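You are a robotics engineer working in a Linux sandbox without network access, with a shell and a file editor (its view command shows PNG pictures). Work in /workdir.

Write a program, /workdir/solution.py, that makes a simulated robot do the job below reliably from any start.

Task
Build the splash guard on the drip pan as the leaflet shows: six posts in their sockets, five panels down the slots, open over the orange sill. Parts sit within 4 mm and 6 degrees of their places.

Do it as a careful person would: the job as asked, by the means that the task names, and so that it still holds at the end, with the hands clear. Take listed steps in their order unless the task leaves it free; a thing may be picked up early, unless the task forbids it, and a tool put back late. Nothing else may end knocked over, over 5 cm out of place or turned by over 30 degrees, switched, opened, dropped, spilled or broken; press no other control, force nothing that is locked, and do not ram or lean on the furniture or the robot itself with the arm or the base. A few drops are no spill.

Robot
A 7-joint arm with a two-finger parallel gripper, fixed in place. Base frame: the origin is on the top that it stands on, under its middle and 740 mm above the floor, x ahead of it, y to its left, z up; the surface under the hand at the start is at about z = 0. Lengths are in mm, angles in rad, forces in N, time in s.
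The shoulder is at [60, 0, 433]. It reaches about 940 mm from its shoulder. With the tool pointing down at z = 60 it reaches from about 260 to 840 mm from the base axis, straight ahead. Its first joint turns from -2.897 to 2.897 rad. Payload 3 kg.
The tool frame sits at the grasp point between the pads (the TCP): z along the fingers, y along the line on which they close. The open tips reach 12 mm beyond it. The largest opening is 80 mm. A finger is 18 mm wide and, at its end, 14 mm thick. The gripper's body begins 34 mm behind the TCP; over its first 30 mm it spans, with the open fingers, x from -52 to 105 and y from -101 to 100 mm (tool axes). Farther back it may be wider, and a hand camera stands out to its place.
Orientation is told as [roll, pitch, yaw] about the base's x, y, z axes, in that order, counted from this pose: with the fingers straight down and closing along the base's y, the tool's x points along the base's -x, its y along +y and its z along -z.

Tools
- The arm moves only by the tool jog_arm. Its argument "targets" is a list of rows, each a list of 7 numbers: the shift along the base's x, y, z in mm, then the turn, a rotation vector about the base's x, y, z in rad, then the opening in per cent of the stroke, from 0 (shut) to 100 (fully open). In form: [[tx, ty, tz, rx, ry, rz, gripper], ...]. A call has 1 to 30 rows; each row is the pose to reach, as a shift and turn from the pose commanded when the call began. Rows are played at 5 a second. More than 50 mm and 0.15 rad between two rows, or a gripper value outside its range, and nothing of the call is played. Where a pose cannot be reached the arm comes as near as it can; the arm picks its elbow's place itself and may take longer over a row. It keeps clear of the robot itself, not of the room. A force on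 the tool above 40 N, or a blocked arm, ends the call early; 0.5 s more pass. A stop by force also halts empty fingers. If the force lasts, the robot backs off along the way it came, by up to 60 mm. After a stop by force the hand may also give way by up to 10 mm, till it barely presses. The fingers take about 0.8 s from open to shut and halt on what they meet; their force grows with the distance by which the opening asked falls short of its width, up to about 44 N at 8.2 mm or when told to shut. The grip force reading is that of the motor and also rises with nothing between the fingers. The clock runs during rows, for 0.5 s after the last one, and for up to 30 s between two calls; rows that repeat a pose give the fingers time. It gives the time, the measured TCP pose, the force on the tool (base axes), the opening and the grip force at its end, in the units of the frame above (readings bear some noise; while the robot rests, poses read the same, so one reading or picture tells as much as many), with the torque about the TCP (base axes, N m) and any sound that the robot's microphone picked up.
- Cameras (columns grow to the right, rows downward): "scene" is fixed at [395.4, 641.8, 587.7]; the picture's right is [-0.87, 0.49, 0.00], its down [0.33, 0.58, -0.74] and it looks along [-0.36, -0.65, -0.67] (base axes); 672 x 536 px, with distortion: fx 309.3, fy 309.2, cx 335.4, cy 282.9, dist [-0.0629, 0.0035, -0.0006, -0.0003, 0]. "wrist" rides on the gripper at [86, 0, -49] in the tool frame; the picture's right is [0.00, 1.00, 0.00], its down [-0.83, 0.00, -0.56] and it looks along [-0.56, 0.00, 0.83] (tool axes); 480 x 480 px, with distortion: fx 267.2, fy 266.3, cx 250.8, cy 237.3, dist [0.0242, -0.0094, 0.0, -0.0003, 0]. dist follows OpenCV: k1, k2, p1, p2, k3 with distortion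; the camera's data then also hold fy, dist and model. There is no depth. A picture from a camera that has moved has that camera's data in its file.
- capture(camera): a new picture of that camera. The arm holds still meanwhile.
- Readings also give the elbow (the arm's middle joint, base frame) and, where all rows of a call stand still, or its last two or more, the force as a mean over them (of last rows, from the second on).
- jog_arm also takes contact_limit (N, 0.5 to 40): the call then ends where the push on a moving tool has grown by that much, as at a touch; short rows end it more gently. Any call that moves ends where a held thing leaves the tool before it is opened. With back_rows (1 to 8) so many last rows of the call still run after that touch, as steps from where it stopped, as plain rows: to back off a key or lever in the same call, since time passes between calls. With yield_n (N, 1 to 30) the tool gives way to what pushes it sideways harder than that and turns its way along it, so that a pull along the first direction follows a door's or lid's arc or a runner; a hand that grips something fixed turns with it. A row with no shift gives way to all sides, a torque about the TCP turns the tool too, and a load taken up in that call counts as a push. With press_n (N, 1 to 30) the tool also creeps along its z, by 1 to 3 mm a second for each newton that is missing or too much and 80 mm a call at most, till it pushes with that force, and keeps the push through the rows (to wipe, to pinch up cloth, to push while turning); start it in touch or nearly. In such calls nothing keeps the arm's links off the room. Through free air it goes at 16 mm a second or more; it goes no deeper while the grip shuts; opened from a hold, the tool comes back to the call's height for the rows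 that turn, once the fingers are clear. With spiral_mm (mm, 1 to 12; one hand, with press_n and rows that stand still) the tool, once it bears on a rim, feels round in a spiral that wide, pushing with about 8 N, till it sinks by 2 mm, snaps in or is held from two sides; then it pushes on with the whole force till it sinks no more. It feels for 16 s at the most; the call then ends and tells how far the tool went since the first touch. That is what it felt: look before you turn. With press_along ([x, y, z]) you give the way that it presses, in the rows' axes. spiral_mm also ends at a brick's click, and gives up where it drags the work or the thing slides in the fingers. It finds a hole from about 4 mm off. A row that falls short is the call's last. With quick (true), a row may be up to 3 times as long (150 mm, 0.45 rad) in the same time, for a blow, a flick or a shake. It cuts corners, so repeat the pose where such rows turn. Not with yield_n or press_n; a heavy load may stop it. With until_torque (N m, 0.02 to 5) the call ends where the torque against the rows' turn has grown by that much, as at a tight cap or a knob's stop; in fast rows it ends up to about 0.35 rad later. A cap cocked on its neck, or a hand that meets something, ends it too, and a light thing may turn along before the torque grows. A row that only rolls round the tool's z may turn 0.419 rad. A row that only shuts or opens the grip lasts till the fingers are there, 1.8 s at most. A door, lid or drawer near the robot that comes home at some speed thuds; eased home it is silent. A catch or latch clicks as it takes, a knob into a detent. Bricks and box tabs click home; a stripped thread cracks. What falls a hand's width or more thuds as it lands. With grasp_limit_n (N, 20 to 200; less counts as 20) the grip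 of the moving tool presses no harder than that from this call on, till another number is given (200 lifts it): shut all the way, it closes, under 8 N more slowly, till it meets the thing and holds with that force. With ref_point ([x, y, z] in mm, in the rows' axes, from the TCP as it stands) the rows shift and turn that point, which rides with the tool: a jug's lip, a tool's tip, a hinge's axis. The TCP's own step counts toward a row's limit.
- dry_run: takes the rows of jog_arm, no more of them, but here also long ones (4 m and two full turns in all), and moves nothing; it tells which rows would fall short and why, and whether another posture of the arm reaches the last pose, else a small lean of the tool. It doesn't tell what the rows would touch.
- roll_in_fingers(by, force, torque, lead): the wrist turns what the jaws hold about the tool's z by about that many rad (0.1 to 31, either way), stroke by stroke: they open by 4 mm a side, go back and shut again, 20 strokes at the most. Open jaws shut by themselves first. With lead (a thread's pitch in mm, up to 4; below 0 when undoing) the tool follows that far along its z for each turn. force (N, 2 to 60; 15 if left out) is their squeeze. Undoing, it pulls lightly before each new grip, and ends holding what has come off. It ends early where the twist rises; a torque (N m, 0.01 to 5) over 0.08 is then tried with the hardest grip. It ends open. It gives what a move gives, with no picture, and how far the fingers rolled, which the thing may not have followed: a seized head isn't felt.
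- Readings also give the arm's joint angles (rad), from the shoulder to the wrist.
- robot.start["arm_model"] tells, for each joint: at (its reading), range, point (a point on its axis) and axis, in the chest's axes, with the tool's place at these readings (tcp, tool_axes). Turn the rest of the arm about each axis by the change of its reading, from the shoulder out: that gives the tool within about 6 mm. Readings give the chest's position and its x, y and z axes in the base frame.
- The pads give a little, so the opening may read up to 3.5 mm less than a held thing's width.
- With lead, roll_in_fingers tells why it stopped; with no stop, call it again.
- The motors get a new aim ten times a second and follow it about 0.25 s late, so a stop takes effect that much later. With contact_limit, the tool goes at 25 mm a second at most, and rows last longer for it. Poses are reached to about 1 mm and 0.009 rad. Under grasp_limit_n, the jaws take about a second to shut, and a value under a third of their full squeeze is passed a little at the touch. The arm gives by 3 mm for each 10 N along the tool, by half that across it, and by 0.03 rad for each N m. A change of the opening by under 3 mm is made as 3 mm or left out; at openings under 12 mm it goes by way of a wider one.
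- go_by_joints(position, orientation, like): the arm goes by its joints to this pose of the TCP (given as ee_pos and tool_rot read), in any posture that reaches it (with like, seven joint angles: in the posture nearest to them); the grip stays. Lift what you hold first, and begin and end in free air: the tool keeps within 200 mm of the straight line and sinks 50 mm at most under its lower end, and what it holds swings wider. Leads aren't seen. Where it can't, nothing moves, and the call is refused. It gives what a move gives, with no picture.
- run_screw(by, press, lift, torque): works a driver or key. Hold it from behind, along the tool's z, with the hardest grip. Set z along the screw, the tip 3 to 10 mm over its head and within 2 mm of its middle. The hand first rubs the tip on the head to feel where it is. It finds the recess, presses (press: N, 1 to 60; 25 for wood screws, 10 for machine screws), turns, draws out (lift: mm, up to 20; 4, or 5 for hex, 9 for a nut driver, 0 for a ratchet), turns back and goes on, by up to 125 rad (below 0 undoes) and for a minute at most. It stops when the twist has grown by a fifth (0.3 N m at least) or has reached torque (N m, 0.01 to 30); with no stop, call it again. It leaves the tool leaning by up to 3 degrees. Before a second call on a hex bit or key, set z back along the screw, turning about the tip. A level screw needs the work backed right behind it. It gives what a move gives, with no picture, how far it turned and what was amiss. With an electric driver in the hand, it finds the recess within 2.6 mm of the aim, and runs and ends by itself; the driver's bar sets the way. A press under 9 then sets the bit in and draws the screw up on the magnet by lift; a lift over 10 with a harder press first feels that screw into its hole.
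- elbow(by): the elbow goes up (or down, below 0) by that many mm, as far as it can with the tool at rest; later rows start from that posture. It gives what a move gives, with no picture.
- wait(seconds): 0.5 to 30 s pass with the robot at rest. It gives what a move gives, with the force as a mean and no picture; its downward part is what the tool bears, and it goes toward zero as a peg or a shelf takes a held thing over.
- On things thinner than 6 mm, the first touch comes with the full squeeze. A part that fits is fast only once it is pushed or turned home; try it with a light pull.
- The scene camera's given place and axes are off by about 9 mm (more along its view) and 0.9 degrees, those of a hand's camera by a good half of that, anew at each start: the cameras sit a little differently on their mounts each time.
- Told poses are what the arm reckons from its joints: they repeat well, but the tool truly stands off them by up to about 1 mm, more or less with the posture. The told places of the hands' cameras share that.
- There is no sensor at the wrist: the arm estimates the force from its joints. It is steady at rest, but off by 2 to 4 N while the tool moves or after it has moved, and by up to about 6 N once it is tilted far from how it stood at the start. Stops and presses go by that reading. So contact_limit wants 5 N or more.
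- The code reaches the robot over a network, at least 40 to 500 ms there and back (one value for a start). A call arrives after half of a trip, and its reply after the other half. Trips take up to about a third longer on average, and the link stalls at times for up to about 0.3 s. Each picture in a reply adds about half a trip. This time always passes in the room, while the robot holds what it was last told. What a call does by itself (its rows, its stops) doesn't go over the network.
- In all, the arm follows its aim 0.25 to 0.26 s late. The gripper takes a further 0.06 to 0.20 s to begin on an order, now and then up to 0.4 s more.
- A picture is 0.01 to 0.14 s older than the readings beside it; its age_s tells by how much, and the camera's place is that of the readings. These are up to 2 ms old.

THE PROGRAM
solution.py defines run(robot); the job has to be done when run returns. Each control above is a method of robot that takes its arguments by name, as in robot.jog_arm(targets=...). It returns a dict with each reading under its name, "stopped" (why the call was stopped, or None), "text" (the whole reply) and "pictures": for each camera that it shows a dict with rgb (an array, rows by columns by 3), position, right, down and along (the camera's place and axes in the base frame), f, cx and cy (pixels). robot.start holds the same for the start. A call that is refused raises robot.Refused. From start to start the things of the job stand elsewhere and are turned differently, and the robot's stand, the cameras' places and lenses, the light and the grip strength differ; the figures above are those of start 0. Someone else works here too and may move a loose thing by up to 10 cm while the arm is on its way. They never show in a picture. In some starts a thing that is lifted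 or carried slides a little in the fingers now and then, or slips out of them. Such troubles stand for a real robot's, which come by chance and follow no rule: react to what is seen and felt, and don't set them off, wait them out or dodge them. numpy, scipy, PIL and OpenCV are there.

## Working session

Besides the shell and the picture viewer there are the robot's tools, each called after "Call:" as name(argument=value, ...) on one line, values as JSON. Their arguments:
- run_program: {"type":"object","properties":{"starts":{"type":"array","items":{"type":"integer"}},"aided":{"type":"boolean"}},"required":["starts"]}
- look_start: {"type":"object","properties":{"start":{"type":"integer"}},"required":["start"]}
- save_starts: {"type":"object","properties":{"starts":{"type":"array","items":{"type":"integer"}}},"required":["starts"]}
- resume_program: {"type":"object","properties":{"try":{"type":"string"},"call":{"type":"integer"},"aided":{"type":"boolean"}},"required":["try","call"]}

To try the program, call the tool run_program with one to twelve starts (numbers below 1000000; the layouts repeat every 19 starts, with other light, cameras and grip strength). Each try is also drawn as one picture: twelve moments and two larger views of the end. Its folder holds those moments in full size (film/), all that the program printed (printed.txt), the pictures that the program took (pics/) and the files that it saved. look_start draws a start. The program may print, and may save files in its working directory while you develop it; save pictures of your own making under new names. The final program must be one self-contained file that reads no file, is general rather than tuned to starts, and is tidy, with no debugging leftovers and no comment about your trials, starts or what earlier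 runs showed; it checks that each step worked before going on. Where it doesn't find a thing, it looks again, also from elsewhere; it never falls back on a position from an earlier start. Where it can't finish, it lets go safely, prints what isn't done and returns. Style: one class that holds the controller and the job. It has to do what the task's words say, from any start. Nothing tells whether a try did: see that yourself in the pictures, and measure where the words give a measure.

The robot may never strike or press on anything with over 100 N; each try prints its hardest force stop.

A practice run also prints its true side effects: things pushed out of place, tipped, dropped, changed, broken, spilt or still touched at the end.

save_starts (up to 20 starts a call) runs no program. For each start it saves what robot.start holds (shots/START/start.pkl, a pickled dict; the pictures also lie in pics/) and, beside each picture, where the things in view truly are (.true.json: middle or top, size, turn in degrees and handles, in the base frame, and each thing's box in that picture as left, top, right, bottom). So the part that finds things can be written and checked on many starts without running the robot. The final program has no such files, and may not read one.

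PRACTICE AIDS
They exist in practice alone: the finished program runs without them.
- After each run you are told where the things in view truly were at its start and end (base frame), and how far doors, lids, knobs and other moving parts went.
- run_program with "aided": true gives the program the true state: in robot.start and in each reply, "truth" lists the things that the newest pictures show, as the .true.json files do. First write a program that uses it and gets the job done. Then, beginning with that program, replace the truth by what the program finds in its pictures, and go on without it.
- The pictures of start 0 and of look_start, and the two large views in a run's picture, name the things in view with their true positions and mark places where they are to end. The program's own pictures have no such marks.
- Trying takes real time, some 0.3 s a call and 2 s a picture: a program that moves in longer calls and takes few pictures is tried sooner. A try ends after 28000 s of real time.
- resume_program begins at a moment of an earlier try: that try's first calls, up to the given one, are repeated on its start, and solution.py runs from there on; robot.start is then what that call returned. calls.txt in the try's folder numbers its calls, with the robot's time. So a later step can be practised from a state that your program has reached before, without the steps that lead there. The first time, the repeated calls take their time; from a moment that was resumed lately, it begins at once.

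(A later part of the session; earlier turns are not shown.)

```bash
cd /workdir && cat src/10_head.py src/20_vision.py
```

```text
"""Builds the splash guard: six posts into the pan's sockets, then five panels down their slots."""
import math
from types import SimpleNamespace as Record

import cv2
import numpy as np
from scipy import ndimage
from scipy.optimize import least_squares
from scipy.spatial.transform import Rotation

# The kit (mm).
BOARD_Z = 8.0
RIM_Z = 34.0
SOCKET_CIRCLE = 135.0
DISC_RADIUS = 13.3
POST_RADIUS = 12.0
POST_BODY = 83.0
POST_FOOT = 19.0
NOTCH_HALF = 3.8
CORE_RADIUS = 2.1
PANEL_LENGTH, PANEL_THICK, PANEL_HEIGHT, PANEL_CHAMFER = 125.0, 3.0, 80.0, 3.5
HOLDER_TOP_Z = 111.0
RACK_TOP_Z = 88.0

# The workplace, in the frame of the kit's board: x from the holder to the rack, y to the wall.
HOLDER_AT = np.array([-305.0, -5.0, 0.0])
HOLDER_GRID = np.array([(x, y) for x in (-65.0, 0.0, 65.0) for y in (-45.0, 45.0)])
RACK_AT = np.array([300.0, -4.0, 0.0])
SHELF_Y, SHELF_Z, WALL_Y = 12.0, 648.0, 368.0
LEAFLET = np.array([(x, 171 + 140 * t, 265 * t) for x in np.linspace(-225, 225, 31) for t in np.linspace(0, 1, 21)])

# The hand, as boxes in the tool frame (lower and upper corner).
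HAND_BOXES = np.array([[(-32, -102, -110), (32, 102, -34)],
                       [(-52, -35, -110), (-32, 35, -34)],
                       [(32, -35, -110), (105, 35, -34)],
                       [(-48, -48, -290), (48, 48, -110)]], float)
CAMERA_AT = np.array([86.0, 0.0, -49.0])
STROKE = 80.0

UP = np.array([0.0, 0.0, 1.0])
DOWNWARD = np.diag([-1.0, 1.0, -1.0])


# ---------------------------------------------------------------- poses

def turn(vector):
    return Rotation.from_rotvec(vector).as_matrix()


def turn_vector(matrix):
    return Rotation.from_matrix(matrix).as_rotvec()


def pose(position=(0, 0, 0), rotation=None):
    frame = np.eye(4)
    frame[:3, 3] = position
    if rotation is not None:
        frame[:3, :3] = rotation
    return frame


def upright(position, yaw):
    return pose(position, turn(UP * yaw))


def yaw_of(frame):
    return math.atan2(frame[1, 0], frame[0, 0])


def heading(angle):
    angle = np.asarray(angle, float)
    return np.stack([np.cos(angle), np.sin(angle), np.zeros_like(angle)], -1)


def apply(frame, points):
    return np.asarray(points, float) @ frame[:3, :3].T + frame[:3, 3]


def inverse(frame):
    return pose(-frame[:3, :3].T @ frame[:3, 3], frame[:3, :3].T)


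def shifted(frame, shift):
    return pose(frame[:3, 3] + shift, frame[:3, :3])


def nudged(frame, change):
    """The frame after a shift and a turn in its own axes."""
    return frame @ pose(change[:3], turn(change[3:6]))


def gap(a, b):
    """Distance and angle between two frames."""
    return np.linalg.norm(a[:3, 3] - b[:3, 3]), np.linalg.norm(turn_vector(a[:3, :3] @ b[:3, :3].T))


def hand_pose(position, yaw, tilt=0.0):
    """The tool with its camera looking towards yaw; a positive tilt raises the camera."""
    return pose(position, turn(UP * yaw) @ turn([0, tilt, 0]) @ DOWNWARD)


def box_distance(points, boxes):
    """Least distance from the points to the boxes."""
    if not len(points):
        return np.inf
    outside = np.maximum(boxes[:, :1] - points, points - boxes[:, 1:])
    return (np.linalg.norm(np.maximum(outside, 0), axis=2) + np.minimum(outside.max(2), 0)).min()


# ---------------------------------------------------------------- kinematics

def arm_chain(start):
    model = start["arm_model"]
    chest = pose(start["chest position"], np.array(start["chest axes"], float).T)
    axes = np.array(model["axis"]) @ chest[:3, :3].T
    low, high = np.array(model["range"]).T
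    tool = pose(model["tcp"], Rotation.from_matrix(np.array(model["tool_axes"]).T).as_matrix())
    return Record(at=np.array(model["at"]), low=low, high=high, points=apply(chest, model["point"]),
                  axes=axes / np.linalg.norm(axes, axis=1, keepdims=True), tool=chest @ tool)


def forward(chain, joints):
    """Tool frames, joint places and joint axes for rows of joint angles."""
    count = len(joints)
    rotation, shift = np.tile(np.eye(3), (count, 1, 1)), np.zeros((count, 3))
    places, axes = np.empty((count, 7, 3)), np.empty((count, 7, 3))
    for j in range(7):
        places[:, j] = rotation @ chain.points[j] + shift
        axes[:, j] = rotation @ chain.axes[j]
        rotation = rotation @ turn(np.outer(joints[:, j] - chain.at[j], chain.axes[j]))
        shift = places[:, j] - rotation @ chain.points[j]
    tools = np.tile(np.eye(4), (count, 1, 1))
    tools[:, :3, :3] = rotation @ chain.tool[:3, :3]
    tools[:, :3, 3] = rotation @ chain.tool[:3, 3] + shift
    return tools, places, axes


def solve_joints(chain, targets, joints, rounds):
    """Joint angles that reach the targets by least joint motion, and what they miss them by (mm)."""
    lever = 300.0
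    for _ in range(rounds):
        tools, places, axes = forward(chain, joints)
        error = np.c_[(targets[..., :3, 3] - tools[:, :3, 3]) / lever,
                      turn_vector(targets[..., :3, :3] @ tools[:, :3, :3].transpose(0, 2, 1))]
        jacobian = np.concatenate([np.cross(axes, tools[:, None, :3, 3] - places) / lever, axes], 2)
        normal = jacobian.transpose(0, 2, 1) @ jacobian + 1e-3 * np.eye(6)
        step = (jacobian @ np.linalg.solve(normal, error[..., None]))[..., 0]
        step *= np.minimum(1, 0.4 / (np.abs(step).max(1, keepdims=True) + 1e-9))
        joints = np.clip(joints + step, chain.low, chain.high)
    return joints, np.linalg.norm(error, axis=1) * lever


def seed_joints(chain, target):
    """A spread of postures, elbow up or to either side, from which to search for the target."""
    offset = target[:3, 3] - chain.points[0]
    bearing = math.atan2(offset[1], offset[0])
    yaw = math.atan2(-target[1, 0], -target[0, 0])
    seeds = []
    for swing in np.linspace(-1.5, 1.5, 13):
        for lean, wrist in ((0.3, 0.0), (0.8, 0.0), (0.8, 0.9)):
            roll = (bearing - yaw - wrist * swing * 0.6 - chain.low[6] + 0.3) % (2 * np.pi) + chain.low[6] - 0.3
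            seeds.append([bearing + swing, lean, -swing, 2.2, wrist * swing, 0.9, roll])
    return np.clip(seeds, chain.low, chain.high)


def arm_spheres(places, axes):
    """Centres and radii of spheres that cover the elbow, the forearm and the wrist."""
    elbow, wrist, flange = places[:, 3], places[:, 4], places[:, 6]
    along = axes[:, 4]
    top = wrist + along * ((elbow - wrist) * along).sum(1, keepdims=True)
    centres = [elbow + 60 * axes[:, 3], elbow - 60 * axes[:, 3], places[:, 2], top, top + 60 * along,
               top + 130 * along, top + 200 * along, top + 280 * along, wrist, flange - 130 * axes[:, 6]]
    return np.stack(centres, 1), np.array([62, 62, 65, 62, 64, 64, 80, 105, 115, 60.0])


# ---------------------------------------------------------------- pictures

def make_view(picture, mount_error, tool=None):
    """A picture with its camera's frame and the colour channels that tell the parts apart."""
    rgb = picture["rgb"].astype(np.float32)
    told = pose(picture["position"],
                Rotation.from_matrix(np.c_[picture["right"], picture["down"], picture["along"]]).as_matrix())
    matrix = np.array([[picture["f"], 0, picture["cx"]], [0, picture.get("fy", picture["f"]), picture["cy"]], [0, 0, 1]])
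    red, green, blue = np.moveaxis(rgb, 2, 0)
    return Record(told=told, frame=nudged(told, mount_error), tool=tool, matrix=matrix,
                  distortion=np.array(picture.get("dist", np.zeros(5)), float), rgb=rgb, gray=rgb.mean(2),
                  blue=blue - 0.75 * red, white=np.log(0.7 * blue + 0.3 * green + 10),
                  is_blue=((blue > 1.25 * red + 4) & (blue > 1.15 * green + 2)).astype(np.float32),
                  is_orange=((red > 1.55 * green + 6) & (red > 2.2 * blue) & (red > 60)).astype(np.float32))


def project(view, points):
    local = (np.asarray(points, float) - view.frame[:3, 3]) @ view.frame[:3, :3]
    depth = np.maximum(local[..., 2], 1e-3)
    x, y = local[..., 0] / depth, local[..., 1] / depth
    r2 = np.minimum(x * x + y * y, 3.0)
    k1, k2, p1, p2, k3 = view.distortion
    radial = 1 + r2 * (k1 + r2 * (k2 + r2 * k3))
    u = x * radial + 2 * p1 * x * y + p2 * (r2 + 2 * x * x)
    v = y * radial + p1 * (r2 + 2 * y * y) + 2 * p2 * x * y
    return np.stack([view.matrix[0, 0] * u + view.matrix[0, 2], view.matrix[1, 1] * v + view.matrix[1, 2]], -1)


def rays(view, pixels):
    flat = cv2.undistortPoints(np.asarray(pixels, float).reshape(-1, 1, 2), view.matrix, view.distortion)[:, 0]
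    return np.c_[flat, np.ones(len(flat))] @ view.frame[:3, :3].T


def on_plane(view, pixels, height):
    directions = rays(view, pixels)
    return view.frame[:3, 3] + directions * (height - view.frame[2, 3]) / np.minimum(directions[:, 2:], -1e-3)


def in_picture(view, pixels, border=3):
    size = np.array(view.gray.shape[::-1])
    return ((pixels > border) & (pixels < size - 1 - border)).all(-1)


def sample(image, pixels):
    return ndimage.map_coordinates(image, [pixels[..., 1], pixels[..., 0]], order=1, mode="nearest")


def plan_grid(frame, half_x, half_y, step):
    """Points of the frame's x-y plane, laid out as a picture."""
    x, y = np.meshgrid(np.arange(-half_x, half_x + step / 2, step), np.arange(-half_y, half_y + step / 2, step))
    return apply(frame, np.stack([x, y, np.zeros_like(x)], -1))


def rectify(view, image, grid):
    """The image as it lies on the grid's points, and where it covers them."""
    pixels = project(view, grid).astype(np.float32)
    flat = cv2.remap(image, pixels[..., 0], pixels[..., 1], cv2.INTER_LINEAR, borderMode=cv2.BORDER_REPLICATE)
    return flat, in_picture(view, pixels, 1)


def match(image, template, floor):
    """Normalised correlation at each pixel; the floor keeps flat regions from scoring."""
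    template = (template - template.mean()) / template.std()
    mean = cv2.blur(image, template.shape[::-1])
    variance = np.maximum(cv2.blur(image * image, template.shape[::-1]) - mean * mean, 0)
    return cv2.filter2D(image, -1, (template / template.size).astype(np.float32)) / np.sqrt(variance + floor ** 2)


def peaks(score, spacing, least, most):
    """The best local maxima, as (row, column)."""
    score, found = score.copy(), []
    while len(found) < most and score.max() > least:
        row, column = np.unravel_index(score.argmax(), score.shape)
        found.append((row, column))
        cv2.circle(score, (int(column), int(row)), int(spacing), -1, -1)
    return found


def outline(points, tangents, outwards):
    """Samples of an edge: where it is, how it runs and which way leads from its bright side to its dark side."""
    return np.stack(np.broadcast_arrays(points, tangents, outwards), -2).reshape(-1, 3, 3).astype(float)


def segment(a, b, outward, count):
    a, b = np.asarray(a, float), np.asarray(b, float)
    return outline(a + np.outer((np.arange(count) + 0.5) / count, b - a), (b - a) / np.linalg.norm(b - a), outward)


def arc(radius, angles, height=0.0):
    return outline(radius * heading(angles) + UP * height, heading(np.asarray(angles) + np.pi / 2), heading(angles))


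def moved(frame, edge):
    edge = edge @ frame[:3, :3].T
    edge[:, 0] += frame[:3, 3]
    return edge


def find_edges(view, image, edge, reach, contrast):
    """Where the picture shows each sample of the edge: pixels, normals and which were found."""
    pixels = project(view, edge[:, 0])
    run = project(view, edge[:, 0] + 0.1 * edge[:, 1]) - pixels
    normals = run[:, ::-1] * (1, -1) / (np.linalg.norm(run, axis=1, keepdims=True) + 1e-9)
    side = ((project(view, edge[:, 0] + 0.1 * edge[:, 2]) - pixels) * normals).sum(1, keepdims=True)
    normals = np.where(side < 0, -normals, normals)
    offsets = np.arange(-reach - 1.5, reach + 1.6, 0.25)
    profile = sample(image, pixels[:, None] + offsets[:, None] * normals[:, None])
    drop = -4 * ndimage.gaussian_filter1d(profile, 2.5, axis=1, order=1, mode="nearest")
    best = 6 + (drop * (1 - 0.4 * (offsets / reach) ** 2))[:, 6:-6].argmax(1)
    rows = np.arange(len(edge))
    for _ in range(3):
        best += (drop[rows, best + 1] > drop[rows, best]).astype(int) - (drop[rows, best - 1] > drop[rows, best])
    before, peak, after = drop[rows, best - 1], drop[rows, best], drop[rows, best + 1]
    offset = offsets[best] + 0.25 * np.clip(0.5 * (before - after) / np.minimum(before - 2 * peak + after, -1e-6), -1, 1)
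    pixels = pixels + offset[:, None] * normals
    return pixels, normals, (peak > contrast) & (np.abs(offset) < reach) & in_picture(view, pixels)


def fit_edges(view, image, edge, frame, spread, reaches, contrast=2.0):
    """Moves the frame till its edge lies on the picture's.

    spread tells how far each of its six freedoms is expected to be off. Returns the frame and, for each
    sample of the edge, whether the picture bears it out.
    """
    spread = np.r_[spread, 0.3]
    change = np.zeros(7)
    for reach in reaches:
        pixels, normals, found = find_edges(view, image, moved(nudged(frame, change * spread), edge), reach, contrast)

        def misses(trial):
            seen = project(view, apply(nudged(frame, trial * spread), edge[:, 0]))
            return ((seen - pixels) * normals).sum(1) + trial[6] * spread[6]

        def residuals(trial):
            miss = misses(trial)[found] / 0.5
            scale = max(reach / 2, 1.0)
            return np.r_[np.sign(miss) * scale * np.sqrt(np.log1p((miss / scale) ** 2)), trial]

        change = least_squares(residuals, change, max_nfev=12).x
    return nudged(frame, change * spread), found & (np.abs(misses(change)) < 0.9)


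# ---------------------------------------------------------------- the pan
# Its frame lies in the middle of the rim's plane; socket k is at k * 60 degrees, the sill between sockets 5 and 0.

SOCKETS = [upright(SOCKET_CIRCLE * heading(k * np.pi / 3), k * np.pi / 3) for k in range(6)]
SOCKET_PLACES = np.array([socket[:3, 3] for socket in SOCKETS])
DISC_SAMPLES = 32
DISCS = np.concatenate([moved(socket, arc(DISC_RADIUS, np.arange(DISC_SAMPLES) * 2 * np.pi / DISC_SAMPLES))
                        for socket in SOCKETS])


def disc_scores(view, grid, step):
    """How much each grid point looks like a white disc with a dark hole."""
    flat, covered = rectify(view, np.log(view.gray + 10), grid)
    radius = np.linalg.norm(plan_grid(pose(), 16, 16, step), axis=2)
    template = cv2.GaussianBlur(((radius < DISC_RADIUS) & (radius > 7)).astype(np.float32), (0, 0), 1.5 / step)
    return match(flat, template, 0.12) * covered


def sill_scores(view, frame):
    """For each side of the pan, the share of it that is orange."""
    shares = np.linspace(0.25, 0.75, 9)[:, None, None]
    points = SOCKET_PLACES * (1 - shares) + np.roll(SOCKET_PLACES, 1, 0) * shares + 10 * UP
    pixels = project(view, apply(frame, points))
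    return (sample(cv2.dilate(view.is_orange, np.ones((3, 3))), pixels) * in_picture(view, pixels)).mean(0)


def search_pan(view, centre, half, slack):
    """The pan's rough frame from its sockets and its sill, or None."""
    step = 2.0
    grid = plan_grid(pose((centre[0], centre[1], RIM_Z)), half, half, step)
    score = disc_scores(view, grid, step)
    found = peaks(score, 20 / step, 0.3, 40)
    if len(found) < 3:
        return None
    places, marks = np.array([grid[p] for p in found]), np.array([score[p] for p in found])
    best, best_mark = None, 0.0
    for a in places:
        for b in places[np.abs(np.linalg.norm(places - a, axis=1) - SOCKET_CIRCLE) < slack]:
            yaw = math.atan2(*(b - a)[1::-1]) - 2 * np.pi / 3
            frame = upright((a + b) / 2 - SOCKET_CIRCLE * math.cos(np.pi / 6) * heading(yaw + np.pi / 6), yaw)
            distances = np.linalg.norm(apply(frame, SOCKET_PLACES)[:, None] - places, axis=2)
            near, nearest = distances.min(1) < 1.5 * slack, distances.argmin(1)
            if near.sum() < 3:
                continue
            frame = align(SOCKET_PLACES[near], places[nearest[near]])
            sill = sill_scores(view, frame)
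            mark = marks[nearest[near]].sum() + 2 * sill.max()
            if sill.max() > 0.5 and mark > best_mark:
                best, best_mark = frame @ upright((0, 0, 0), sill.argmax() * np.pi / 3), mark
    return best


def align(model, seen):
    """The upright frame that lays the model's points on those seen."""
    a, b = model - model.mean(0), seen - seen.mean(0)
    yaw = math.atan2((a[:, 0] * b[:, 1] - a[:, 1] * b[:, 0]).sum(), (a[:, :2] * b[:, :2]).sum())
    return upright(seen.mean(0) - turn(UP * yaw) @ model.mean(0), yaw)


def spot_sockets(view, frame, half):
    """The sockets that show near where the frame has them: their numbers and pixels."""
    numbers, pixels = [], []
    for k, socket in enumerate(SOCKETS):
        grid = plan_grid(frame @ socket, half + 16, half + 16, 1.0)
        score = disc_scores(view, grid, 1.0)[16:-16, 16:-16]
        for spot in peaks(score, 1, 0.55, 1):
            pixel = project(view, grid[16:-16, 16:-16][spot])
            if in_picture(view, pixel, 8):
                numbers.append(k)
                pixels.append(pixel)
    return numbers, np.array(pixels).reshape(-1, 2)


def disc_samples(numbers):
    return DISCS.reshape(6, DISC_SAMPLES, 3, 3)[list(numbers)].reshape(-1, 3, 3)


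def fit_mount(views, frame):
    """The hand camera's mounting error and the pan's frame, from views of the sockets."""
    spread = np.array([6, 6, 10, 0.012, 0.012, 0.012, 50, 50, 0.05, 0.004, 0.004, 0.3, 0.3])
    spotted = [spot_sockets(view, frame, 26) for view in views]
    sights = [(view, numbers, pixels) for view, (numbers, pixels) in zip(views, spotted) if len(numbers) >= 2]
    if len(sights) < 3:
        return None

    def place(trial):
        for view in views:
            view.frame = nudged(view.told, trial[:6] * spread[:6])
        return nudged(frame, trial[6:12] * spread[6:12])

    def centre_misses(trial):
        pan = place(trial)
        return np.concatenate([(project(view, apply(pan, SOCKET_PLACES[numbers])) - pixels).ravel()
                               for view, numbers, pixels in sights] + [0.5 * trial])

    change = least_squares(centre_misses, np.zeros(13), loss="soft_l1").x
    for reach in (3.0, 2.0):
        pan = place(change)
        seen = [find_edges(view, view.gray, moved(pan, disc_samples(numbers)), reach, 3.0) for view, numbers, _ in sights]

        def edge_misses(trial):
            pan = place(trial)
            misses = [((project(view, apply(pan, disc_samples(numbers)[:, 0])) - pixels) * normals).sum(1)[found]
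                      for (view, numbers, _), (pixels, normals, found) in zip(sights, seen)]
            return np.r_[np.concatenate(misses) + trial[12] * spread[12], 0.3 * trial]

        result = least_squares(edge_misses, change, loss="soft_l1", f_scale=0.3)
        change = result.x
    if np.percentile(np.abs(result.fun), 80) > 0.7:
        return None
    return change[:6] * spread[:6], place(change)


# ---------------------------------------------------------------- posts
# A post's frame lies in the middle of its top, z up along it, x through one of its three slots.

THIRDS = [upright((0, 0, 0), k * 2 * np.pi / 3) for k in range(3)]


def post_top_outline():
    lip = math.sqrt(POST_RADIUS ** 2 - NOTCH_HALF ** 2)
    first = math.asin(NOTCH_HALF / POST_RADIUS) + 0.12
    third = np.concatenate([arc(POST_RADIUS - 0.1, np.linspace(first, 2 * np.pi / 3 - first, 10)),
                            segment((4, NOTCH_HALF, 0), (lip - 0.7, NOTCH_HALF, 0), (0, -1, 0), 6),
                            segment((4, -NOTCH_HALF, 0), (lip - 0.7, -NOTCH_HALF, 0), (0, 1, 0), 6),
                            segment((CORE_RADIUS, -2, 0), (CORE_RADIUS, 2, 0), (1, 0, 0), 3)])
    return np.concatenate([moved(frame, third) for frame in THIRDS])


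POST_TOP = post_top_outline()


def post_top_template(yaw, step):
    points = plan_grid(upright((0, 0, 0), -yaw), 14, 14, step)
    depth = POST_RADIUS - np.linalg.norm(points, axis=2)
    for frame in THIRDS:
        local = apply(frame, points)
        depth = np.minimum(depth, np.maximum(CORE_RADIUS - local[..., 0], np.abs(local[..., 1]) - NOTCH_HALF))
    return np.clip(0.5 + depth / (1.5 * step), 0, 1)


def spot_post_tops(view, centre, half, most, step=1.0):
    """Frames and marks of the post tops that show at the centre's height around it, best first."""
    grid = plan_grid(pose(centre), half + 14, half + 14, step)
    flat, covered = rectify(view, np.maximum(view.blue, 0), grid)
    yaws = np.arange(20) * np.pi / 30
    scores = np.array([match(flat, post_top_template(yaw, step), 4.0) for yaw in yaws]) * covered
    inner = round(14 / step)
    scores, grid = scores[:, inner:-inner, inner:-inner], grid[inner:-inner, inner:-inner]
    best = scores.max(0)
    return [(upright(grid[spot], yaws[scores[:, spot[0], spot[1]].argmax()]), best[spot])
            for spot in peaks(best, 24 / step, 0.5, most)]


def fit_post_top(view, frame):
    """The top's exact frame at the given height, and the share of its outline that shows."""
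    frame, borne = fit_edges(view, view.blue, POST_TOP, frame, (3, 3, 0.01, 1e-4, 1e-4, 0.2), (3.0, 2.0, 1.5), 1.5)
    return frame, borne.mean()


def search_holder(views, centre, half):
    """The frame of the holder's grid of posts (x either way along it) and the share of them that shows blue."""
    step = 6.0
    grid = plan_grid(pose((centre[0], centre[1], 0)), half, half, step)
    blue, seen = 0.0, 0.5
    for view in views:
        for height in (40, 56, 72, 88, 104):
            flat, covered = rectify(view, cv2.blur(view.is_blue, (3, 3)), grid + height * UP)
            blue, seen = blue + flat * covered, seen + covered
    columns = (blue / seen).astype(np.float32)
    best = (0.0, None)
    for yaw in np.arange(0, np.pi, np.pi / 60):
        offsets = HOLDER_GRID @ turn(UP * yaw)[:2, :2].T / step
        score = np.mean([ndimage.shift(columns, -offset[::-1], order=1) for offset in offsets], 0)
        if score.max() > best[0]:
            best = (score.max(), upright(grid[np.unravel_index(score.argmax(), score.shape)], yaw))
    return best[1], best[0]
```

```bash
cd /workdir && cat src/22_panel.py src/30_motion.py
```

```text
# ---------------------------------------------------------------- panels
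# A panel's frame lies in the middle of its top edge, x along it, z up.

HALVES = [upright((0, 0, 0), k * np.pi) for k in range(2)]
EDGE_HALF = PANEL_LENGTH / 2 - PANEL_CHAMFER
PANEL_TOP = np.concatenate([segment((-EDGE_HALF + 2, side * PANEL_THICK / 2, 0), (EDGE_HALF - 2, side * PANEL_THICK / 2, 0),
                                    (0, side, 0), 24) for side in (-1, 1)])


def spot_panel_tops(view, frame, half_x, half_y, most):
    """Frames and marks of the bright top edges that lie about along the frame's x, best first."""
    step = 0.75
    offsets = plan_grid(pose(), PANEL_LENGTH / 2 + 6, 6, step)
    template = (np.clip((PANEL_THICK / 2 - np.abs(offsets[..., 1])) / step + 0.5, 0, 1)
                * np.clip((PANEL_LENGTH / 2 - 1 - np.abs(offsets[..., 0])) / step + 0.5, 0, 1))
    rows, columns = np.array(template.shape) // 2
    found = []
    for yaw in np.radians(np.arange(-4.5, 4.6, 1.5)):
        turned = frame @ upright((0, 0, 0), yaw)
        grid = plan_grid(turned, half_x + columns * step, half_y + rows * step, step)
        flat, covered = rectify(view, view.white, grid)
        ridge = cv2.morphologyEx(flat, cv2.MORPH_TOPHAT, np.ones((11, 1)))
        score = (match(np.minimum(ridge, 0.2), template, 0.015) * covered)[rows:-rows, columns:-columns]
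        grid, best = grid[rows:-rows, columns:-columns], score.argmax(1)
        for row, _ in peaks(score.max(1, keepdims=True), 15 / step, 0.35, most + 2):
            found.append((pose(grid[row, best[row]], turned[:3, :3]), score[row, best[row]]))
    tops = []
    for top, mark in sorted(found, key=lambda item: -item[1]):
        if all(abs((top[:3, 3] - other[:3, 3]) @ frame[:3, 1]) > 15 for other, _ in tops):
            tops.append((top, mark))
    return tops[:most]


def fit_panel_top(view, frame):
    """The top edge's exact line at the given height, and the share of its outline that shows."""
    frame, borne = fit_edges(view, view.white, PANEL_TOP, frame, (0.01, 2, 0.01, 1e-4, 1e-4, 0.03), (2.5, 1.5), 0.02)
    return frame, borne.mean()


# ---------------------------------------------------------------- the controller and the job

class Setback(Exception):
    """A step did not work; the job may look again and retry it."""


class GuardBuilder:
    """Drives the arm and builds the guard."""

    CLEAR_Z = 128.0     # nothing on the board stands higher

    def __init__(self, robot):
        self.robot = robot
        self.chain = arm_chain(robot.start)
        self.note(robot.start)
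        self.aim = self.tool
        self.opening = min(self.width, STROKE)
        self.mount_error = np.zeros(6)
        self.board = None
        self.pan = None
        self.load = np.zeros((0, 3))
        self.posts_in_holder = []
        self.panels_in_rack = []
        self.posts_set = set()
        self.panels_set = set()
        self.random = np.random.default_rng(0)

    # ------------------------------------------------------------ moving

    def note(self, reply):
        self.tool = pose(reply["ee_pos"], Rotation.from_euler("xyz", reply["tool_rot"]).as_matrix() @ DOWNWARD)
        self.joints = np.array(reply["joint angles"], float)
        self.force = np.array(reply["wrist_force"], float)
        self.width = reply["gripper_width"]
        self.stopped = reply["stopped"]

    def rows_to(self, targets, step):
        """Poses that lead from the present aim through the targets in straight lines."""
        poses, start = [], self.aim
        for target in targets:
            shift, spin = target[:3, 3] - start[:3, 3], turn_vector(target[:3, :3] @ start[:3, :3].T)
            count = max(1, math.ceil(max(np.linalg.norm(shift) / step, np.linalg.norm(spin) / 0.12)))
            poses += [pose(start[:3, 3] + share * shift, turn(share * spin) @ start[:3, :3])
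                      for share in np.arange(1, count + 1) / count]
            start = target
        return poses

    def as_rows(self, poses):
        return [np.r_[frame[:3, 3] - self.aim[:3, 3], turn_vector(frame[:3, :3] @ self.aim[:3, :3].T),
                      100 * self.opening / STROKE].tolist() for frame in poses]

    def jog(self, *targets, step=35.0, **options):
        """Straight moves; tells whether they ran to their end."""
        poses = self.rows_to(targets, step)
        for first in range(0, len(poses), 30):
            batch = poses[first:first + 30]
            self.note(self.robot.jog_arm(targets=self.as_rows(batch), **options))
            distance, angle = gap(self.tool, batch[-1])
            if self.stopped or distance > 4 or angle > 0.04:
                self.aim = self.tool
                return False
            self.aim = batch[-1]
        return True

    def glide(self, *targets, **options):
        """Straight moves through free air."""
        if not self.jog(*targets, **options):
            raise Setback(self.stopped or "the hand falls short of its aim")

    def can_jog(self, *targets):
        return not self.robot.dry_run(targets=self.as_rows(targets)).get("would fall short")

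    def set_opening(self, opening):
        self.opening = opening
        self.note(self.robot.jog_arm(targets=self.as_rows([self.aim] * 2)))

    def arm_clearance(self, places, axes):
        """Distance of the arm from the wall and the shelf over the bench."""
        centres, radii = arm_spheres(places, axes)
        if self.board is None:
            depth = np.linalg.norm((centres - self.chain.points[0])[..., :2], axis=-1) - 270
        else:
            depth = apply(inverse(self.board), centres)[..., 1]
        shelf = np.hypot(np.maximum(SHELF_Y - depth, 0), np.maximum(SHELF_Z - centres[..., 2], 0))
        return (np.minimum.reduce([shelf, WALL_Y - depth, centres[..., 2] - self.CLEAR_Z]) - radii).min(1)

    def column_clearance(self, tools):
        """How far the hand keeps from the distance that the robot demands from its own column."""
        points = np.array([(0, 60, -70, 1), (0, -60, -70, 1), (0, 0, -70, 1), (86, 0, -49, 1)], float)
        radius = np.linalg.norm((tools @ points.T)[:, :2] - self.chain.points[0, :2, None], axis=1)
        return (radius - (141, 141, 141, 120)).min(1)

    def rate_paths(self, paths):
        """For straight paths that end in free air: the cost of the best posture for each, and its joints there."""
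        paths = np.array(paths)
        seeds = np.array([np.vstack([seed_joints(self.chain, path[0]), self.joints]) for path in paths])
        joints, cost = seeds.reshape(-1, 7), 0.0
        for k in range(paths.shape[1]):
            previous = joints
            joints, miss = solve_joints(self.chain, np.repeat(paths[:, k], seeds.shape[1], 0), joints, 5 if k else 22)
            tools, places, axes = forward(self.chain, joints)
            room = self.arm_clearance(places, axes)
            margin = np.minimum(joints - self.chain.low, self.chain.high - joints).min(1)
            here = (np.maximum(60 - room, 0) / 20) ** 2 + (np.maximum(0.3 - margin, 0) / 0.12) ** 2
            here += (np.maximum(1.0 - joints[:, 3], 0) / 0.2) ** 2 + (np.maximum(0.45 - np.abs(joints[:, 5]), 0) / 0.25) ** 2
            here += (np.maximum(620 - places[:, 3, 2], 0) / 150) ** 2 + np.abs(joints[:, 4]) / 2
            here += (np.maximum(12 - self.column_clearance(tools), 0) / 8) ** 2
            if k:
                here += (np.abs(joints - previous).max(1) / 0.35) ** 2
            bad = (miss > 1.5) | (room < 15) | (margin < 0.03) | (self.column_clearance(tools) < 0)
            cost = np.maximum(cost, np.where(bad, np.inf, here))
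        cost = (cost + 0.35 * np.abs(joints - self.joints).max(1) + 0.1 * np.abs(joints - self.joints).sum(1))
        cost = cost.reshape(len(paths), -1)
        best = cost.argmin(1)
        return cost.min(1), joints.reshape(len(paths), -1, 7)[np.arange(len(paths)), best]

    def swing_faults(self, starts, ends):
        """For moves by the joints: by how many mm each comes too near to something (0 if it is clear)."""
        shares = np.linspace(0, 1, 15)[:, None, None]
        tools, places, axes = forward(self.chain, (starts + shares * (ends - starts)).reshape(-1, 7))
        hull = np.vstack([[(x, y, z) for x in (-32, 32) for y in (-102, 102) for z in (-34, -110)],
                          [(105, 0, -34), (0, 54, 12), (0, -54, 12)], self.load])
        points = np.einsum("nij,kj->nki", tools[:, :3, :3], hull) + tools[:, None, :3, 3]
        rooms = [self.arm_clearance(places, axes) - 15, self.column_clearance(tools), points[..., 2].min(1) - self.CLEAR_Z]
        if self.board is not None:
            local = apply(inverse(self.board), points)
            beside = np.maximum(np.abs(local[..., 0]) - LEAFLET[-1, 0], local[..., 2] - LEAFLET[-1, 2])
            ahead = 0.88 * (np.interp(local[..., 2], LEAFLET[[0, -1], 2], LEAFLET[[0, -1], 1]) - local[..., 1])
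            rooms.append(np.maximum(beside, ahead).min(1) - 15)
        rooms = np.stack(rooms).reshape(len(rooms), len(shares), -1)
        places = tools[:, :3, 3].reshape(len(shares), -1, 3)
        sag = np.minimum(places[0, :, 2], places[-1, :, 2]) - places[..., 2].min(0) - 35
        stray = np.linalg.norm(places - places[0] - shares * (places[-1] - places[0]), axis=2).max(0) - 160
        allowed = np.minimum(np.minimum(rooms[:, 0], rooms[:, -1]), 0)
        faults = np.maximum.reduce([(allowed - rooms.min(1)).max(0) - 2, sag, stray, np.zeros_like(sag)])
        return faults, rooms[:, -1].min(0)

    def route(self, start, end, depth=2):
        """Postures that lead clear of everything from one posture to another, or None."""
        if self.swing_faults(start[None], end[None])[0][0] == 0:
            return [end]
        if depth == 0:
            return None
        spread = np.linspace(0.05, 0.6, 300)[:, None] * (1, 0.7, 1, 0.7, 1, 0.7, 0.5)
        vias = start + self.random.uniform(0.3, 0.7, (300, 1)) * (end - start) + spread * self.random.normal(size=(300, 7))
        vias = np.clip(vias, self.chain.low + 0.1, self.chain.high - 0.1)
        first, room = self.swing_faults(np.tile(start, (300, 1)), vias)
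        second, _ = self.swing_faults(vias, np.tile(end, (300, 1)))
        length = np.linalg.norm(vias - start, axis=1) + np.linalg.norm(vias - end, axis=1)
        cost = np.where(room > 10, length + first + second + 5 * (first + second > 0), np.inf)
        for k in np.argsort(cost)[:3]:
            if np.isfinite(cost[k]):
                legs = [self.route(start, vias[k], depth - 1), self.route(vias[k], end, depth - 1)]
                if None not in legs:
                    return legs[0] + legs[1]
        return None

    def travel(self, target, joints):
        """Goes through free air to the target, in the posture given."""
        postures = self.route(self.joints, joints)
        if postures is None:
            raise Setback("no clear way for the arm")
        frames = list(forward(self.chain, np.array(postures))[0][:-1]) + [target]
        for frame, posture in zip(frames, postures):
            angles = Rotation.from_matrix(frame[:3, :3] @ DOWNWARD).as_euler("xyz")
            try:
                self.note(self.robot.go_by_joints(position=frame[:3, 3].tolist(), orientation=angles.tolist(),
                                                  like=posture.tolist()))
            except self.robot.Refused as refusal:
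                raise Setback(f"the arm refuses the way: {refusal}") from None
            self.aim = self.tool if self.stopped else frame
            if self.stopped:
                raise Setback(self.stopped)

    def travel_to_best(self, paths, extra=0.0):
        """Goes to the free end of the cheapest path and tells which one that is."""
        cost, joints = self.rate_paths(paths)
        cost = cost + extra
        for k in np.argsort(cost)[:4]:
            if not np.isfinite(cost[k]):
                break
            try:
                self.travel(paths[k][-1], joints[k])
                if len(paths[k]) == 1 or self.can_jog(*paths[k][-2::-1]):
                    return k
            except Setback:
                if self.stopped:
                    raise
        raise Setback("no posture of the arm gets there")

    def obstacles(self, without=None):
        """Points on everything that the hand's body has to keep clear of."""
        posts = self.posts_in_holder + [self.seat_of_post(k) for k in self.posts_set]
        panels = self.panels_in_rack + [self.seat_of_panel(k) for k in self.panels_set]
        ring = POST_RADIUS * heading(np.arange(8) * np.pi / 4)
        post_points = np.vstack([ring - depth * UP for depth in (0, 20, 40, 60)])
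        panel_points = np.array([(x, 0, -z) for x in np.linspace(-0.5, 0.5, 11) * PANEL_LENGTH for z in (0, 20, 40)])
        return np.vstack([apply(self.board, LEAFLET)]
                         + [apply(frame, post_points) for frame in posts if frame is not without]
                         + [apply(frame, panel_points) for frame in panels if frame is not without])

    def crowding(self, tools, without=None):
        """A cost for how near the hand's body comes to things in each of these poses."""
        points = self.obstacles(without)
        room = np.array([box_distance(apply(inverse(tool), points), HAND_BOXES) for tool in tools])
        return np.where(room < 3, np.inf, (np.maximum(18 - room, 0) / 8) ** 2)

    def rise_path(self, tool, lift, straight=None):
        """Poses from the tool's up by the lift; after the straight part they also lead away from the robot's column."""
        offset = (tool[:3, 3] - self.chain.points[0]) * (1, 1, 0)
        radius = np.linalg.norm(offset)
        straight = lift if straight is None else min(straight, lift)
        away = offset / radius * max(300 - radius, 0) if straight < lift else 0 * offset
        return ([shifted(tool, UP * straight * share) for share in (0, 0.5, 1)]
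                + [shifted(tool, UP * straight + share * (away + UP * (lift - straight))) for share in (0.5, 1)])

    # ------------------------------------------------------------ looking

    def look(self, camera="wrist"):
        picture = self.robot.capture(camera=camera)["pictures"][camera]
        return make_view(picture, self.mount_error if camera == "wrist" else np.zeros(6), self.tool)

    def look_from(self, eye, yaws, tilt=0.0):
        """A picture with the hand camera at eye(yaw), for whichever of the yaws suits the arm best."""
        tools = [hand_pose((0, 0, 0), yaw, tilt) for yaw in yaws]
        tools = [shifted(tool, eye(yaw) - tool[:3, :3] @ CAMERA_AT) for tool, yaw in zip(tools, yaws)]
        self.travel_to_best([[tool] for tool in tools], 0.0 if self.board is None else self.crowding(tools))
        return self.look()

    def look_down_on(self, point, height, lead):
        """A picture of the point from that much higher and that much short of it."""
        return self.look_from(lambda yaw: point + height * UP - lead * heading(yaw), np.arange(12) * np.pi / 6)

    def sweep(self):
        """Pictures of the bench from high postures that are clear of the shelf in any direction."""
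        for bearing in (-0.3, 0.4, -1.0, 1.1):
            yield self.look_from(lambda yaw: self.chain.points[0] * (1, 1, 0) + 270 * heading(yaw) + 380 * UP, [bearing])

    def find_kit(self):
        """Rough frames of the pan and the board."""
        pictures = self.robot.start["pictures"]
        views = [make_view(pictures[camera], self.mount_error) for camera in ("scene", "wrist")]
        more = self.sweep()
        while True:
            pans = [search_pan(view, (450, -50), 500, 10) for view in views]
            pans = [pan for pan in pans if pan is not None]
            holder, share = search_holder(views, (450, -50), 550)
            if pans and share > 0.55:
                self.pan = pans[-1]
                return self.place_board(holder)
            views.append(next(more, None))
            if views[-1] is None:
                raise Setback("the kit is not to be seen")

    def place_board(self, holder):
        if (self.pan[:3, 3] - holder[:3, 3]) @ holder[:3, 0] < 0:
            holder = holder @ upright((0, 0, 0), np.pi)
        self.board = holder @ pose(-HOLDER_AT)

    def calibrate(self):
        """Finds how the hand camera sits on its mount, by rolling the wrist over the pan."""
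        middle = self.pan[:3, 3] * (1, 1, 0)
        bearing = math.atan2(*(middle - self.chain.points[0])[1::-1])
        self.travel_to_best([[hand_pose(middle + 250 * UP, bearing + turned)] for turned in (-0.8, -0.4, 0.0)])
        views = [self.look()]
        for roll in np.linspace(self.joints[6], self.joints[6] - 3.6, 4)[1:]:
            joints = np.r_[self.joints[:6], max(roll, self.chain.low[6] + 0.1)]
            self.travel(forward(self.chain, joints[None])[0][0], joints)
            views.append(self.look())
        pans = [search_pan(view, middle, 320, 8) for view in views]
        pans = [pan for pan in pans if pan is not None]
        fitted = fit_mount(views, pans[-1] if pans else self.pan)
        if fitted is None:
            raise Setback("the views of the pan do not agree")
        self.mount_error, pan = fitted
        self.pan = upright(np.r_[pan[:2, 3], RIM_Z], yaw_of(pan))

    def seat_of_post(self, k):
        return self.pan @ SOCKETS[k] @ pose(UP * POST_BODY)

    def seat_of_panel(self, k):
        """The panel between sockets k and k + 1; its frame lies in the middle of its top edge, x along it."""
        return self.pan @ upright((SOCKET_PLACES[k] + SOCKET_PLACES[k + 1]) / 2 + UP * PANEL_HEIGHT, (k + 2) * np.pi / 3)
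```

```bash
cd /workdir && cat dev/job1.py dev/footer.py dev/build.sh dev/ld.py dev/mont.py; ls runs/008_start7 runs/008_start7/pics; tail -12 runs/008_start7/calls.txt | cut -c1-300
```

```text
    def survey_holder(self):
        centre = apply(self.board, HOLDER_AT + UP * HOLDER_TOP_Z)
        view = self.look_down_on(centre, 220, 90)
        tops = [fit_post_top(view, f)+(m,) for f, m in spot_post_tops(view, centre, 150, 8)]
        print('tops', [(round(s,2), round(float(m),2)) for f,s,m in tops])
        self.posts_in_holder = [f for f,s,m in tops if s>0.5][:6]
        if len(self.posts_in_holder)==6:
            seen=np.array([f[:3,3]*(1,1,0) for f in self.posts_in_holder]); model=np.c_[HOLDER_GRID,np.zeros(6)]+HOLDER_AT
            near=np.linalg.norm(apply(self.board,model)[None]-seen[:,None],axis=2).argmin(1)
            self.board=align(model[near],seen)
        print('board', self.board[:3,3], np.degrees(yaw_of(self.board)))

    def survey_rack(self):
        rack = self.board@pose(RACK_AT + UP*RACK_TOP_Z); by=yaw_of(self.board)
        view=self.look_from(lambda yaw: rack[:3,3] + 230*UP - 110*heading(yaw), [by+np.pi/2,by-np.pi/2])
        tops=[fit_panel_top(view,f)+(m,) for f,m in spot_panel_tops(view,rack,40,140,7)]
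        print('panels', [((inverse(self.board)@f)[:2,3].round(1).tolist(),round(s,2), round(float(m),2)) for f,s,m in tops])
        self.panels_in_rack=[f for f,s,m in tops if s>0.5][:5]

    def track_pan(self, view):
        numbers, pixels = spot_sockets(view, self.pan, 8)
        numbers=[k for k in numbers if k not in self.posts_set]
        if not numbers: raise Setback('pan lost')
        frame, borne = fit_edges(view, view.gray, disc_samples(numbers), self.pan, (3,3,.3,.002,.002,.02), (4,2,1.5), 3)
        print('pan', numbers, borne.reshape(-1,32).mean(1).round(2), frame[:3,3].round(2), np.degrees(yaw_of(frame)).round(2))
        self.pan = upright(np.r_[frame[:2,3],RIM_Z],yaw_of(frame))

    def set_post(self, k):
        post = min(self.posts_in_holder, key=lambda f: np.linalg.norm(f[:2,3]-self.chain.points[0,:2]))
        opts = [(y, t) for t in np.radians([0, 12, -12, 20, -20]) for y in np.arange(6)*np.pi/3]
        grasps = [hand_pose((0,0,-12), y, t) for y,t in opts]
        picks = [self.rise_path(post@g, 128) for g in grasps]
        seats = [self.seat_of_post(k)@g for g in grasps]
        pc = self.rate_paths([self.rise_path(s,122,45) for s in seats])[0] + self.crowding(seats)
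        pc = np.tile(pc.reshape(5,3,2).min(1,keepdims=True),(1,3,1)).ravel()
        extra = pc + self.crowding([p[0] for p in picks], post) + np.array([abs(t)*8+(0.5 if i%2==0 else 0) for i,(y,t) in enumerate(opts)])
        i = self.travel_to_best(picks, extra); g = grasps[i]; print('grasp', np.degrees(opts[i]), self.joints)
        self.opening = 44
        self.glide(shifted(post@g, UP*70)); view = self.look()
        (f,m), = spot_post_tops(view, post[:3,3], 10, 1); f, s = fit_post_top(view, f)
        f = min([f@t for t in THIRDS], key=lambda x: gap(x,post)[1]); print('refit', (f[:3,3]-post[:3,3]).round(2), np.degrees(gap(f,post)[1]).round(1), m, s)
        self.posts_in_holder = [p for p in self.posts_in_holder if p is not post]; post = f
        self.glide(shifted(post@g, UP*32), post@g)
        held = inverse(self.tool)@post; self.set_opening(0)
        print('HELD post', held.ravel().round(4).tolist())
        self.glide(shifted(self.aim, UP*25), shifted(self.aim, UP*128))
        self.look()
        self.load = apply(held, [(0,0,-102)])
        seats = [self.seat_of_post(k)@t@inverse(held) for t in THIRDS]
        paths = [self.rise_path(s,122,45) for s in seats]
        i = self.travel_to_best(paths, self.crowding(seats))
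        aim = lambda h: shifted(self.seat_of_post(k)@THIRDS[i]@inverse(held), UP*h)
        self.glide(paths[i][3], aim(62)); self.track_pan(self.look())
        self.glide(aim(25))
        self.jog(aim(-3), step=4, contact_limit=8); print('INSERT', k, (self.tool[:3,3]-aim(0)[:3,3]).round(1), self.force, self.stopped)
        self.set_opening(40); self.load = np.zeros((0,3)); self.posts_set.add(k)
        self.glide(*self.rise_path(self.aim,80,30)[2::2]); view=self.look()
        f,s=fit_post_top(view,self.seat_of_post(k)); print('seat',(f[:3,3]-self.seat_of_post(k)[:3,3]).round(2),np.degrees(gap(f,self.seat_of_post(k))[1]).round(1),s)

    def set_panel(self, k):
        panel = max(self.panels_in_rack, key=lambda f: np.linalg.norm(f[:2,3]-self.chain.points[0,:2]))
        opts = [(y, dx, t) for y in (0,np.pi) for dx,t in [(0,0),(18,0),(-18,0),(34,0),(-34,0),(34,15),(52,20),(52,32),(52,44)]]
        grasps = [hand_pose(dx*heading(y)-9*UP, y, np.radians(t)) for y,dx,t in opts]
        picks = [self.rise_path(panel@g, 135, 30) for g in grasps]
        seats = [self.seat_of_panel(k)@g for g in grasps]
        seats = [shifted(s,UP*26*(o[1]>40)) for s,o in zip(seats,opts)]
        pc = self.rate_paths([self.rise_path(s,110,90) for s in seats])[0] + self.crowding(seats)
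        pc = np.tile(pc.reshape(2,-1).min(0),2)
        extra = pc + self.crowding([p[0] for p in picks], panel) + np.array([abs(dx)/10+t/8+4*(dx>40) for y,dx,t in opts])
        print('costs',extra.round(1),self.rate_paths(picks)[0].round(1))
        self.set_opening(26)
        i = self.travel_to_best(picks, extra); g = grasps[i]; print('grasp', opts[i], self.joints); short=26*(opts[i][1]>40)
        self.glide(picks[i][3]); view=self.look()
        f,s=fit_panel_top(view,panel); print('refit', (inverse(panel)@f)[:3,3].round(2), np.degrees(gap(f,panel)[1]).round(1), s)
        self.panels_in_rack = [p for p in self.panels_in_rack if p is not panel]; panel=f
        self.glide(shifted(panel@g,UP*30), panel@g)
        held = inverse(self.tool)@panel; self.set_opening(0)
        print('HELD panel', held.ravel().round(4).tolist())
        self.glide(*self.rise_path(self.aim,135,30)[2:]); self.look()
        self.load = apply(held, [(x,0,-80) for x in (-62,62)])
        seats = [shifted(self.seat_of_panel(k)@t@inverse(held),UP*short) for t in HALVES]
        paths = [self.rise_path(s,110-short,90-short) for s in seats]
        i = self.travel_to_best(paths, self.crowding(seats))
        seat=self.seat_of_panel(k); side=seat[:3,1]*np.sign(seat[:3,1]@(seat[:3,3]-self.chain.points[0]))
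        self.glide(shifted(seat@HALVES[i]@inverse(held),UP*105+side*28)); view=self.look(); self.look('scene')
        tops=[]
        for j in (k,k+1):
            (f,m),=spot_post_tops(view,self.seat_of_post(j)[:3,3],10,1); f,s=fit_post_top(view,f); tops.append(f[:3,3]); print('top',(f[:3,3]-self.seat_of_post(j)[:3,3]).round(1),round(float(m),2),round(s,2))
        self.pan=shifted(align(SOCKET_PLACES[k:k+2],np.array(tops)),-UP*POST_BODY)
        aim = lambda h: shifted(self.seat_of_panel(k)@HALVES[i]@inverse(held), UP*h)
        self.glide(aim(100),aim(88))
        self.jog(aim(short or -3), step=4, contact_limit=8); print('INSERT', k, (self.tool[:3,3]-aim(0)[:3,3]).round(1), self.force, self.stopped)
        self.set_opening(20); self.load = np.zeros((0,3)); self.panels_set.add(k)
        self.glide(shifted(self.aim,UP*30),shifted(aim(90),side*50)); self.look()

    def build(self):
        self.find_kit(); self.calibrate(); print('mount', self.mount_error.round(4).tolist(), self.pan[:3,3].round(2), np.degrees(yaw_of(self.pan)))
        self.survey_holder()
        for k in sorted(range(6), key=lambda k: -apply(inverse(self.board), self.seat_of_post(k)[:3,3])[1]):
            self.set_post(k)
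        self.survey_rack()
        for k in sorted(range(5), key=lambda k: -apply(inverse(self.board), self.seat_of_panel(k)[:3,3])[1]):
            self.set_panel(k)
        self.look_down_on(self.pan[:3,3],300,90)

def run(robot):
    GuardBuilder(robot).build()


import pickle as _pk, time as _tm, traceback as _tb
class _Spy:
    def __init__(s, robot):
        s._r = robot; s.start = robot.start; s.Refused = robot.Refused; s._log = [('start', {}, dict(robot.start))]; s._n = 0
    def __getattr__(s, name):
        def f(**kw):
            try: r = getattr(s._r, name)(**kw)
            except s.Refused as e:
                print(f'  #{name} REFUSED {e}'); raise
            s._n += 1; s._log.append((name, kw, dict(r)))
            if 'ee_pos' in r:
                x = ''
                if name == 'go_by_joints': x = f" dq={np.abs(np.array(kw['like'])-r['joint angles']).max():.2f}"
                odd = [l for l in r['text'].split('\n') if any(w in l for w in ('leant', 'sound', 'heard', 'short', 'slid', 'left'))]
                print(f"  #{s._n} {name[:3]} t={r['time']} p={r['ee_pos']} F={r['wrist_force']} w={r['gripper_width']} q={np.round(r['joint angles'],2).tolist()}{x} {r['stopped'] or ''} {odd or ''}")
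            else: print(f"  #{s._n} {name} {r['text'] if name!='capture' else kw}")
            return r
        return f
_run = run
def run(robot):
    np.set_printoptions(suppress=True, precision=3, linewidth=200)
    spy = _Spy(robot)
    try: _run(spy)
    except Exception: print(_tb.format_exc())
    finally: _pk.dump(spy._log, open('log.pkl', 'wb'))
    print(' ' * 3000)
cd /workdir; cat src/[123]* ${1:-src/4*} dev/footer.py > solution.py; python3 -c "import ast;ast.parse(open('solution.py').read())"
import pickle,sys,glob
sys.path.insert(0,'/workdir/dev')
from mont import mont
exec(''.join(open(f).read() for f in sorted(glob.glob('/workdir/src/[12]*.py'))))
np.set_printoptions(suppress=True,precision=2,linewidth=200)
def tool_of(r): return pose(r["ee_pos"], Rotation.from_euler("xyz", r["tool_rot"]).as_matrix() @ DOWNWARD)
def load(run):
    d=glob.glob(f'/workdir/runs/{int(run):03d}_*')[0]; return pickle.load(open(d+'/log.pkl','rb'))
def shots(L):
    out={}; last=L[0][2]
    for n,(name,kw,r) in enumerate(L):
        if 'ee_pos' in r: last=r
        if name=='capture': out[n]=(r['pictures'][kw['camera']],tool_of(last),last['gripper_width'],r.get('truth'))
    return out
def bgr(pic,g=1.3): return np.clip(pic['rgb'][:,:,::-1].astype(float)*g,0,255).astype(np.uint8).copy()
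import sys,numpy as np,cv2
def mont(ims,cols,out,scale=1):
    ims=[cv2.resize(i,None,fx=scale,fy=scale,interpolation=cv2.INTER_CUBIC if scale>1 else cv2.INTER_AREA) for i in ims]
    h=max(i.shape[0] for i in ims); w=max(i.shape[1] for i in ims)
    rows=(len(ims)+cols-1)//cols
    M=np.zeros((rows*h,cols*w,3),np.uint8)
    for k,i in enumerate(ims): M[k//cols*h:k//cols*h+i.shape[0],k%cols*w:k%cols*w+i.shape[1]]=i
    cv2.imwrite(out,M)
if __name__=='__main__':
    mont([cv2.imread(f) for f in sys.argv[4:]],int(sys.argv[2]),sys.argv[1],float(sys.argv[3]))
runs/008_start7:
calls.txt
film
film.png
log.pkl
pics
printed.txt
solution.py

runs/008_start7/pics:
000_scene.json
000_scene.png
000_wrist.json
000_wrist.png
002_wrist.json
002_wrist.png
004_wrist.json
004_wrist.png
007_wrist.json
007_wrist.png
009_wrist.json
009_wrist.png
012_wrist.json
012_wrist.png
016_wrist.json
016_wrist.png
021_wrist.json
021_wrist.png
026_wrist.json
026_wrist.png
032_wrist.json
032_wrist.png
037_wrist.json
037_wrist.png
041_wrist.json
041_wrist.png
047_wrist.json
047_wrist.png
053_wrist.json
053_wrist.png
059_wrist.json
059_wrist.png
42 50.0 s jog_arm
43 51.3 s jog_arm
44 52.6 s jog_arm
45 52.8 s capture
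46 55.1 s go_by_joints
47 57.2 s go_by_joints
48 57.4 s dry_run
49 58.5 s jog_arm
50 58.6 s capture
51 60.0 s jog_arm
52 61.5 s jog_arm
53 63.1 s jog_arm
```

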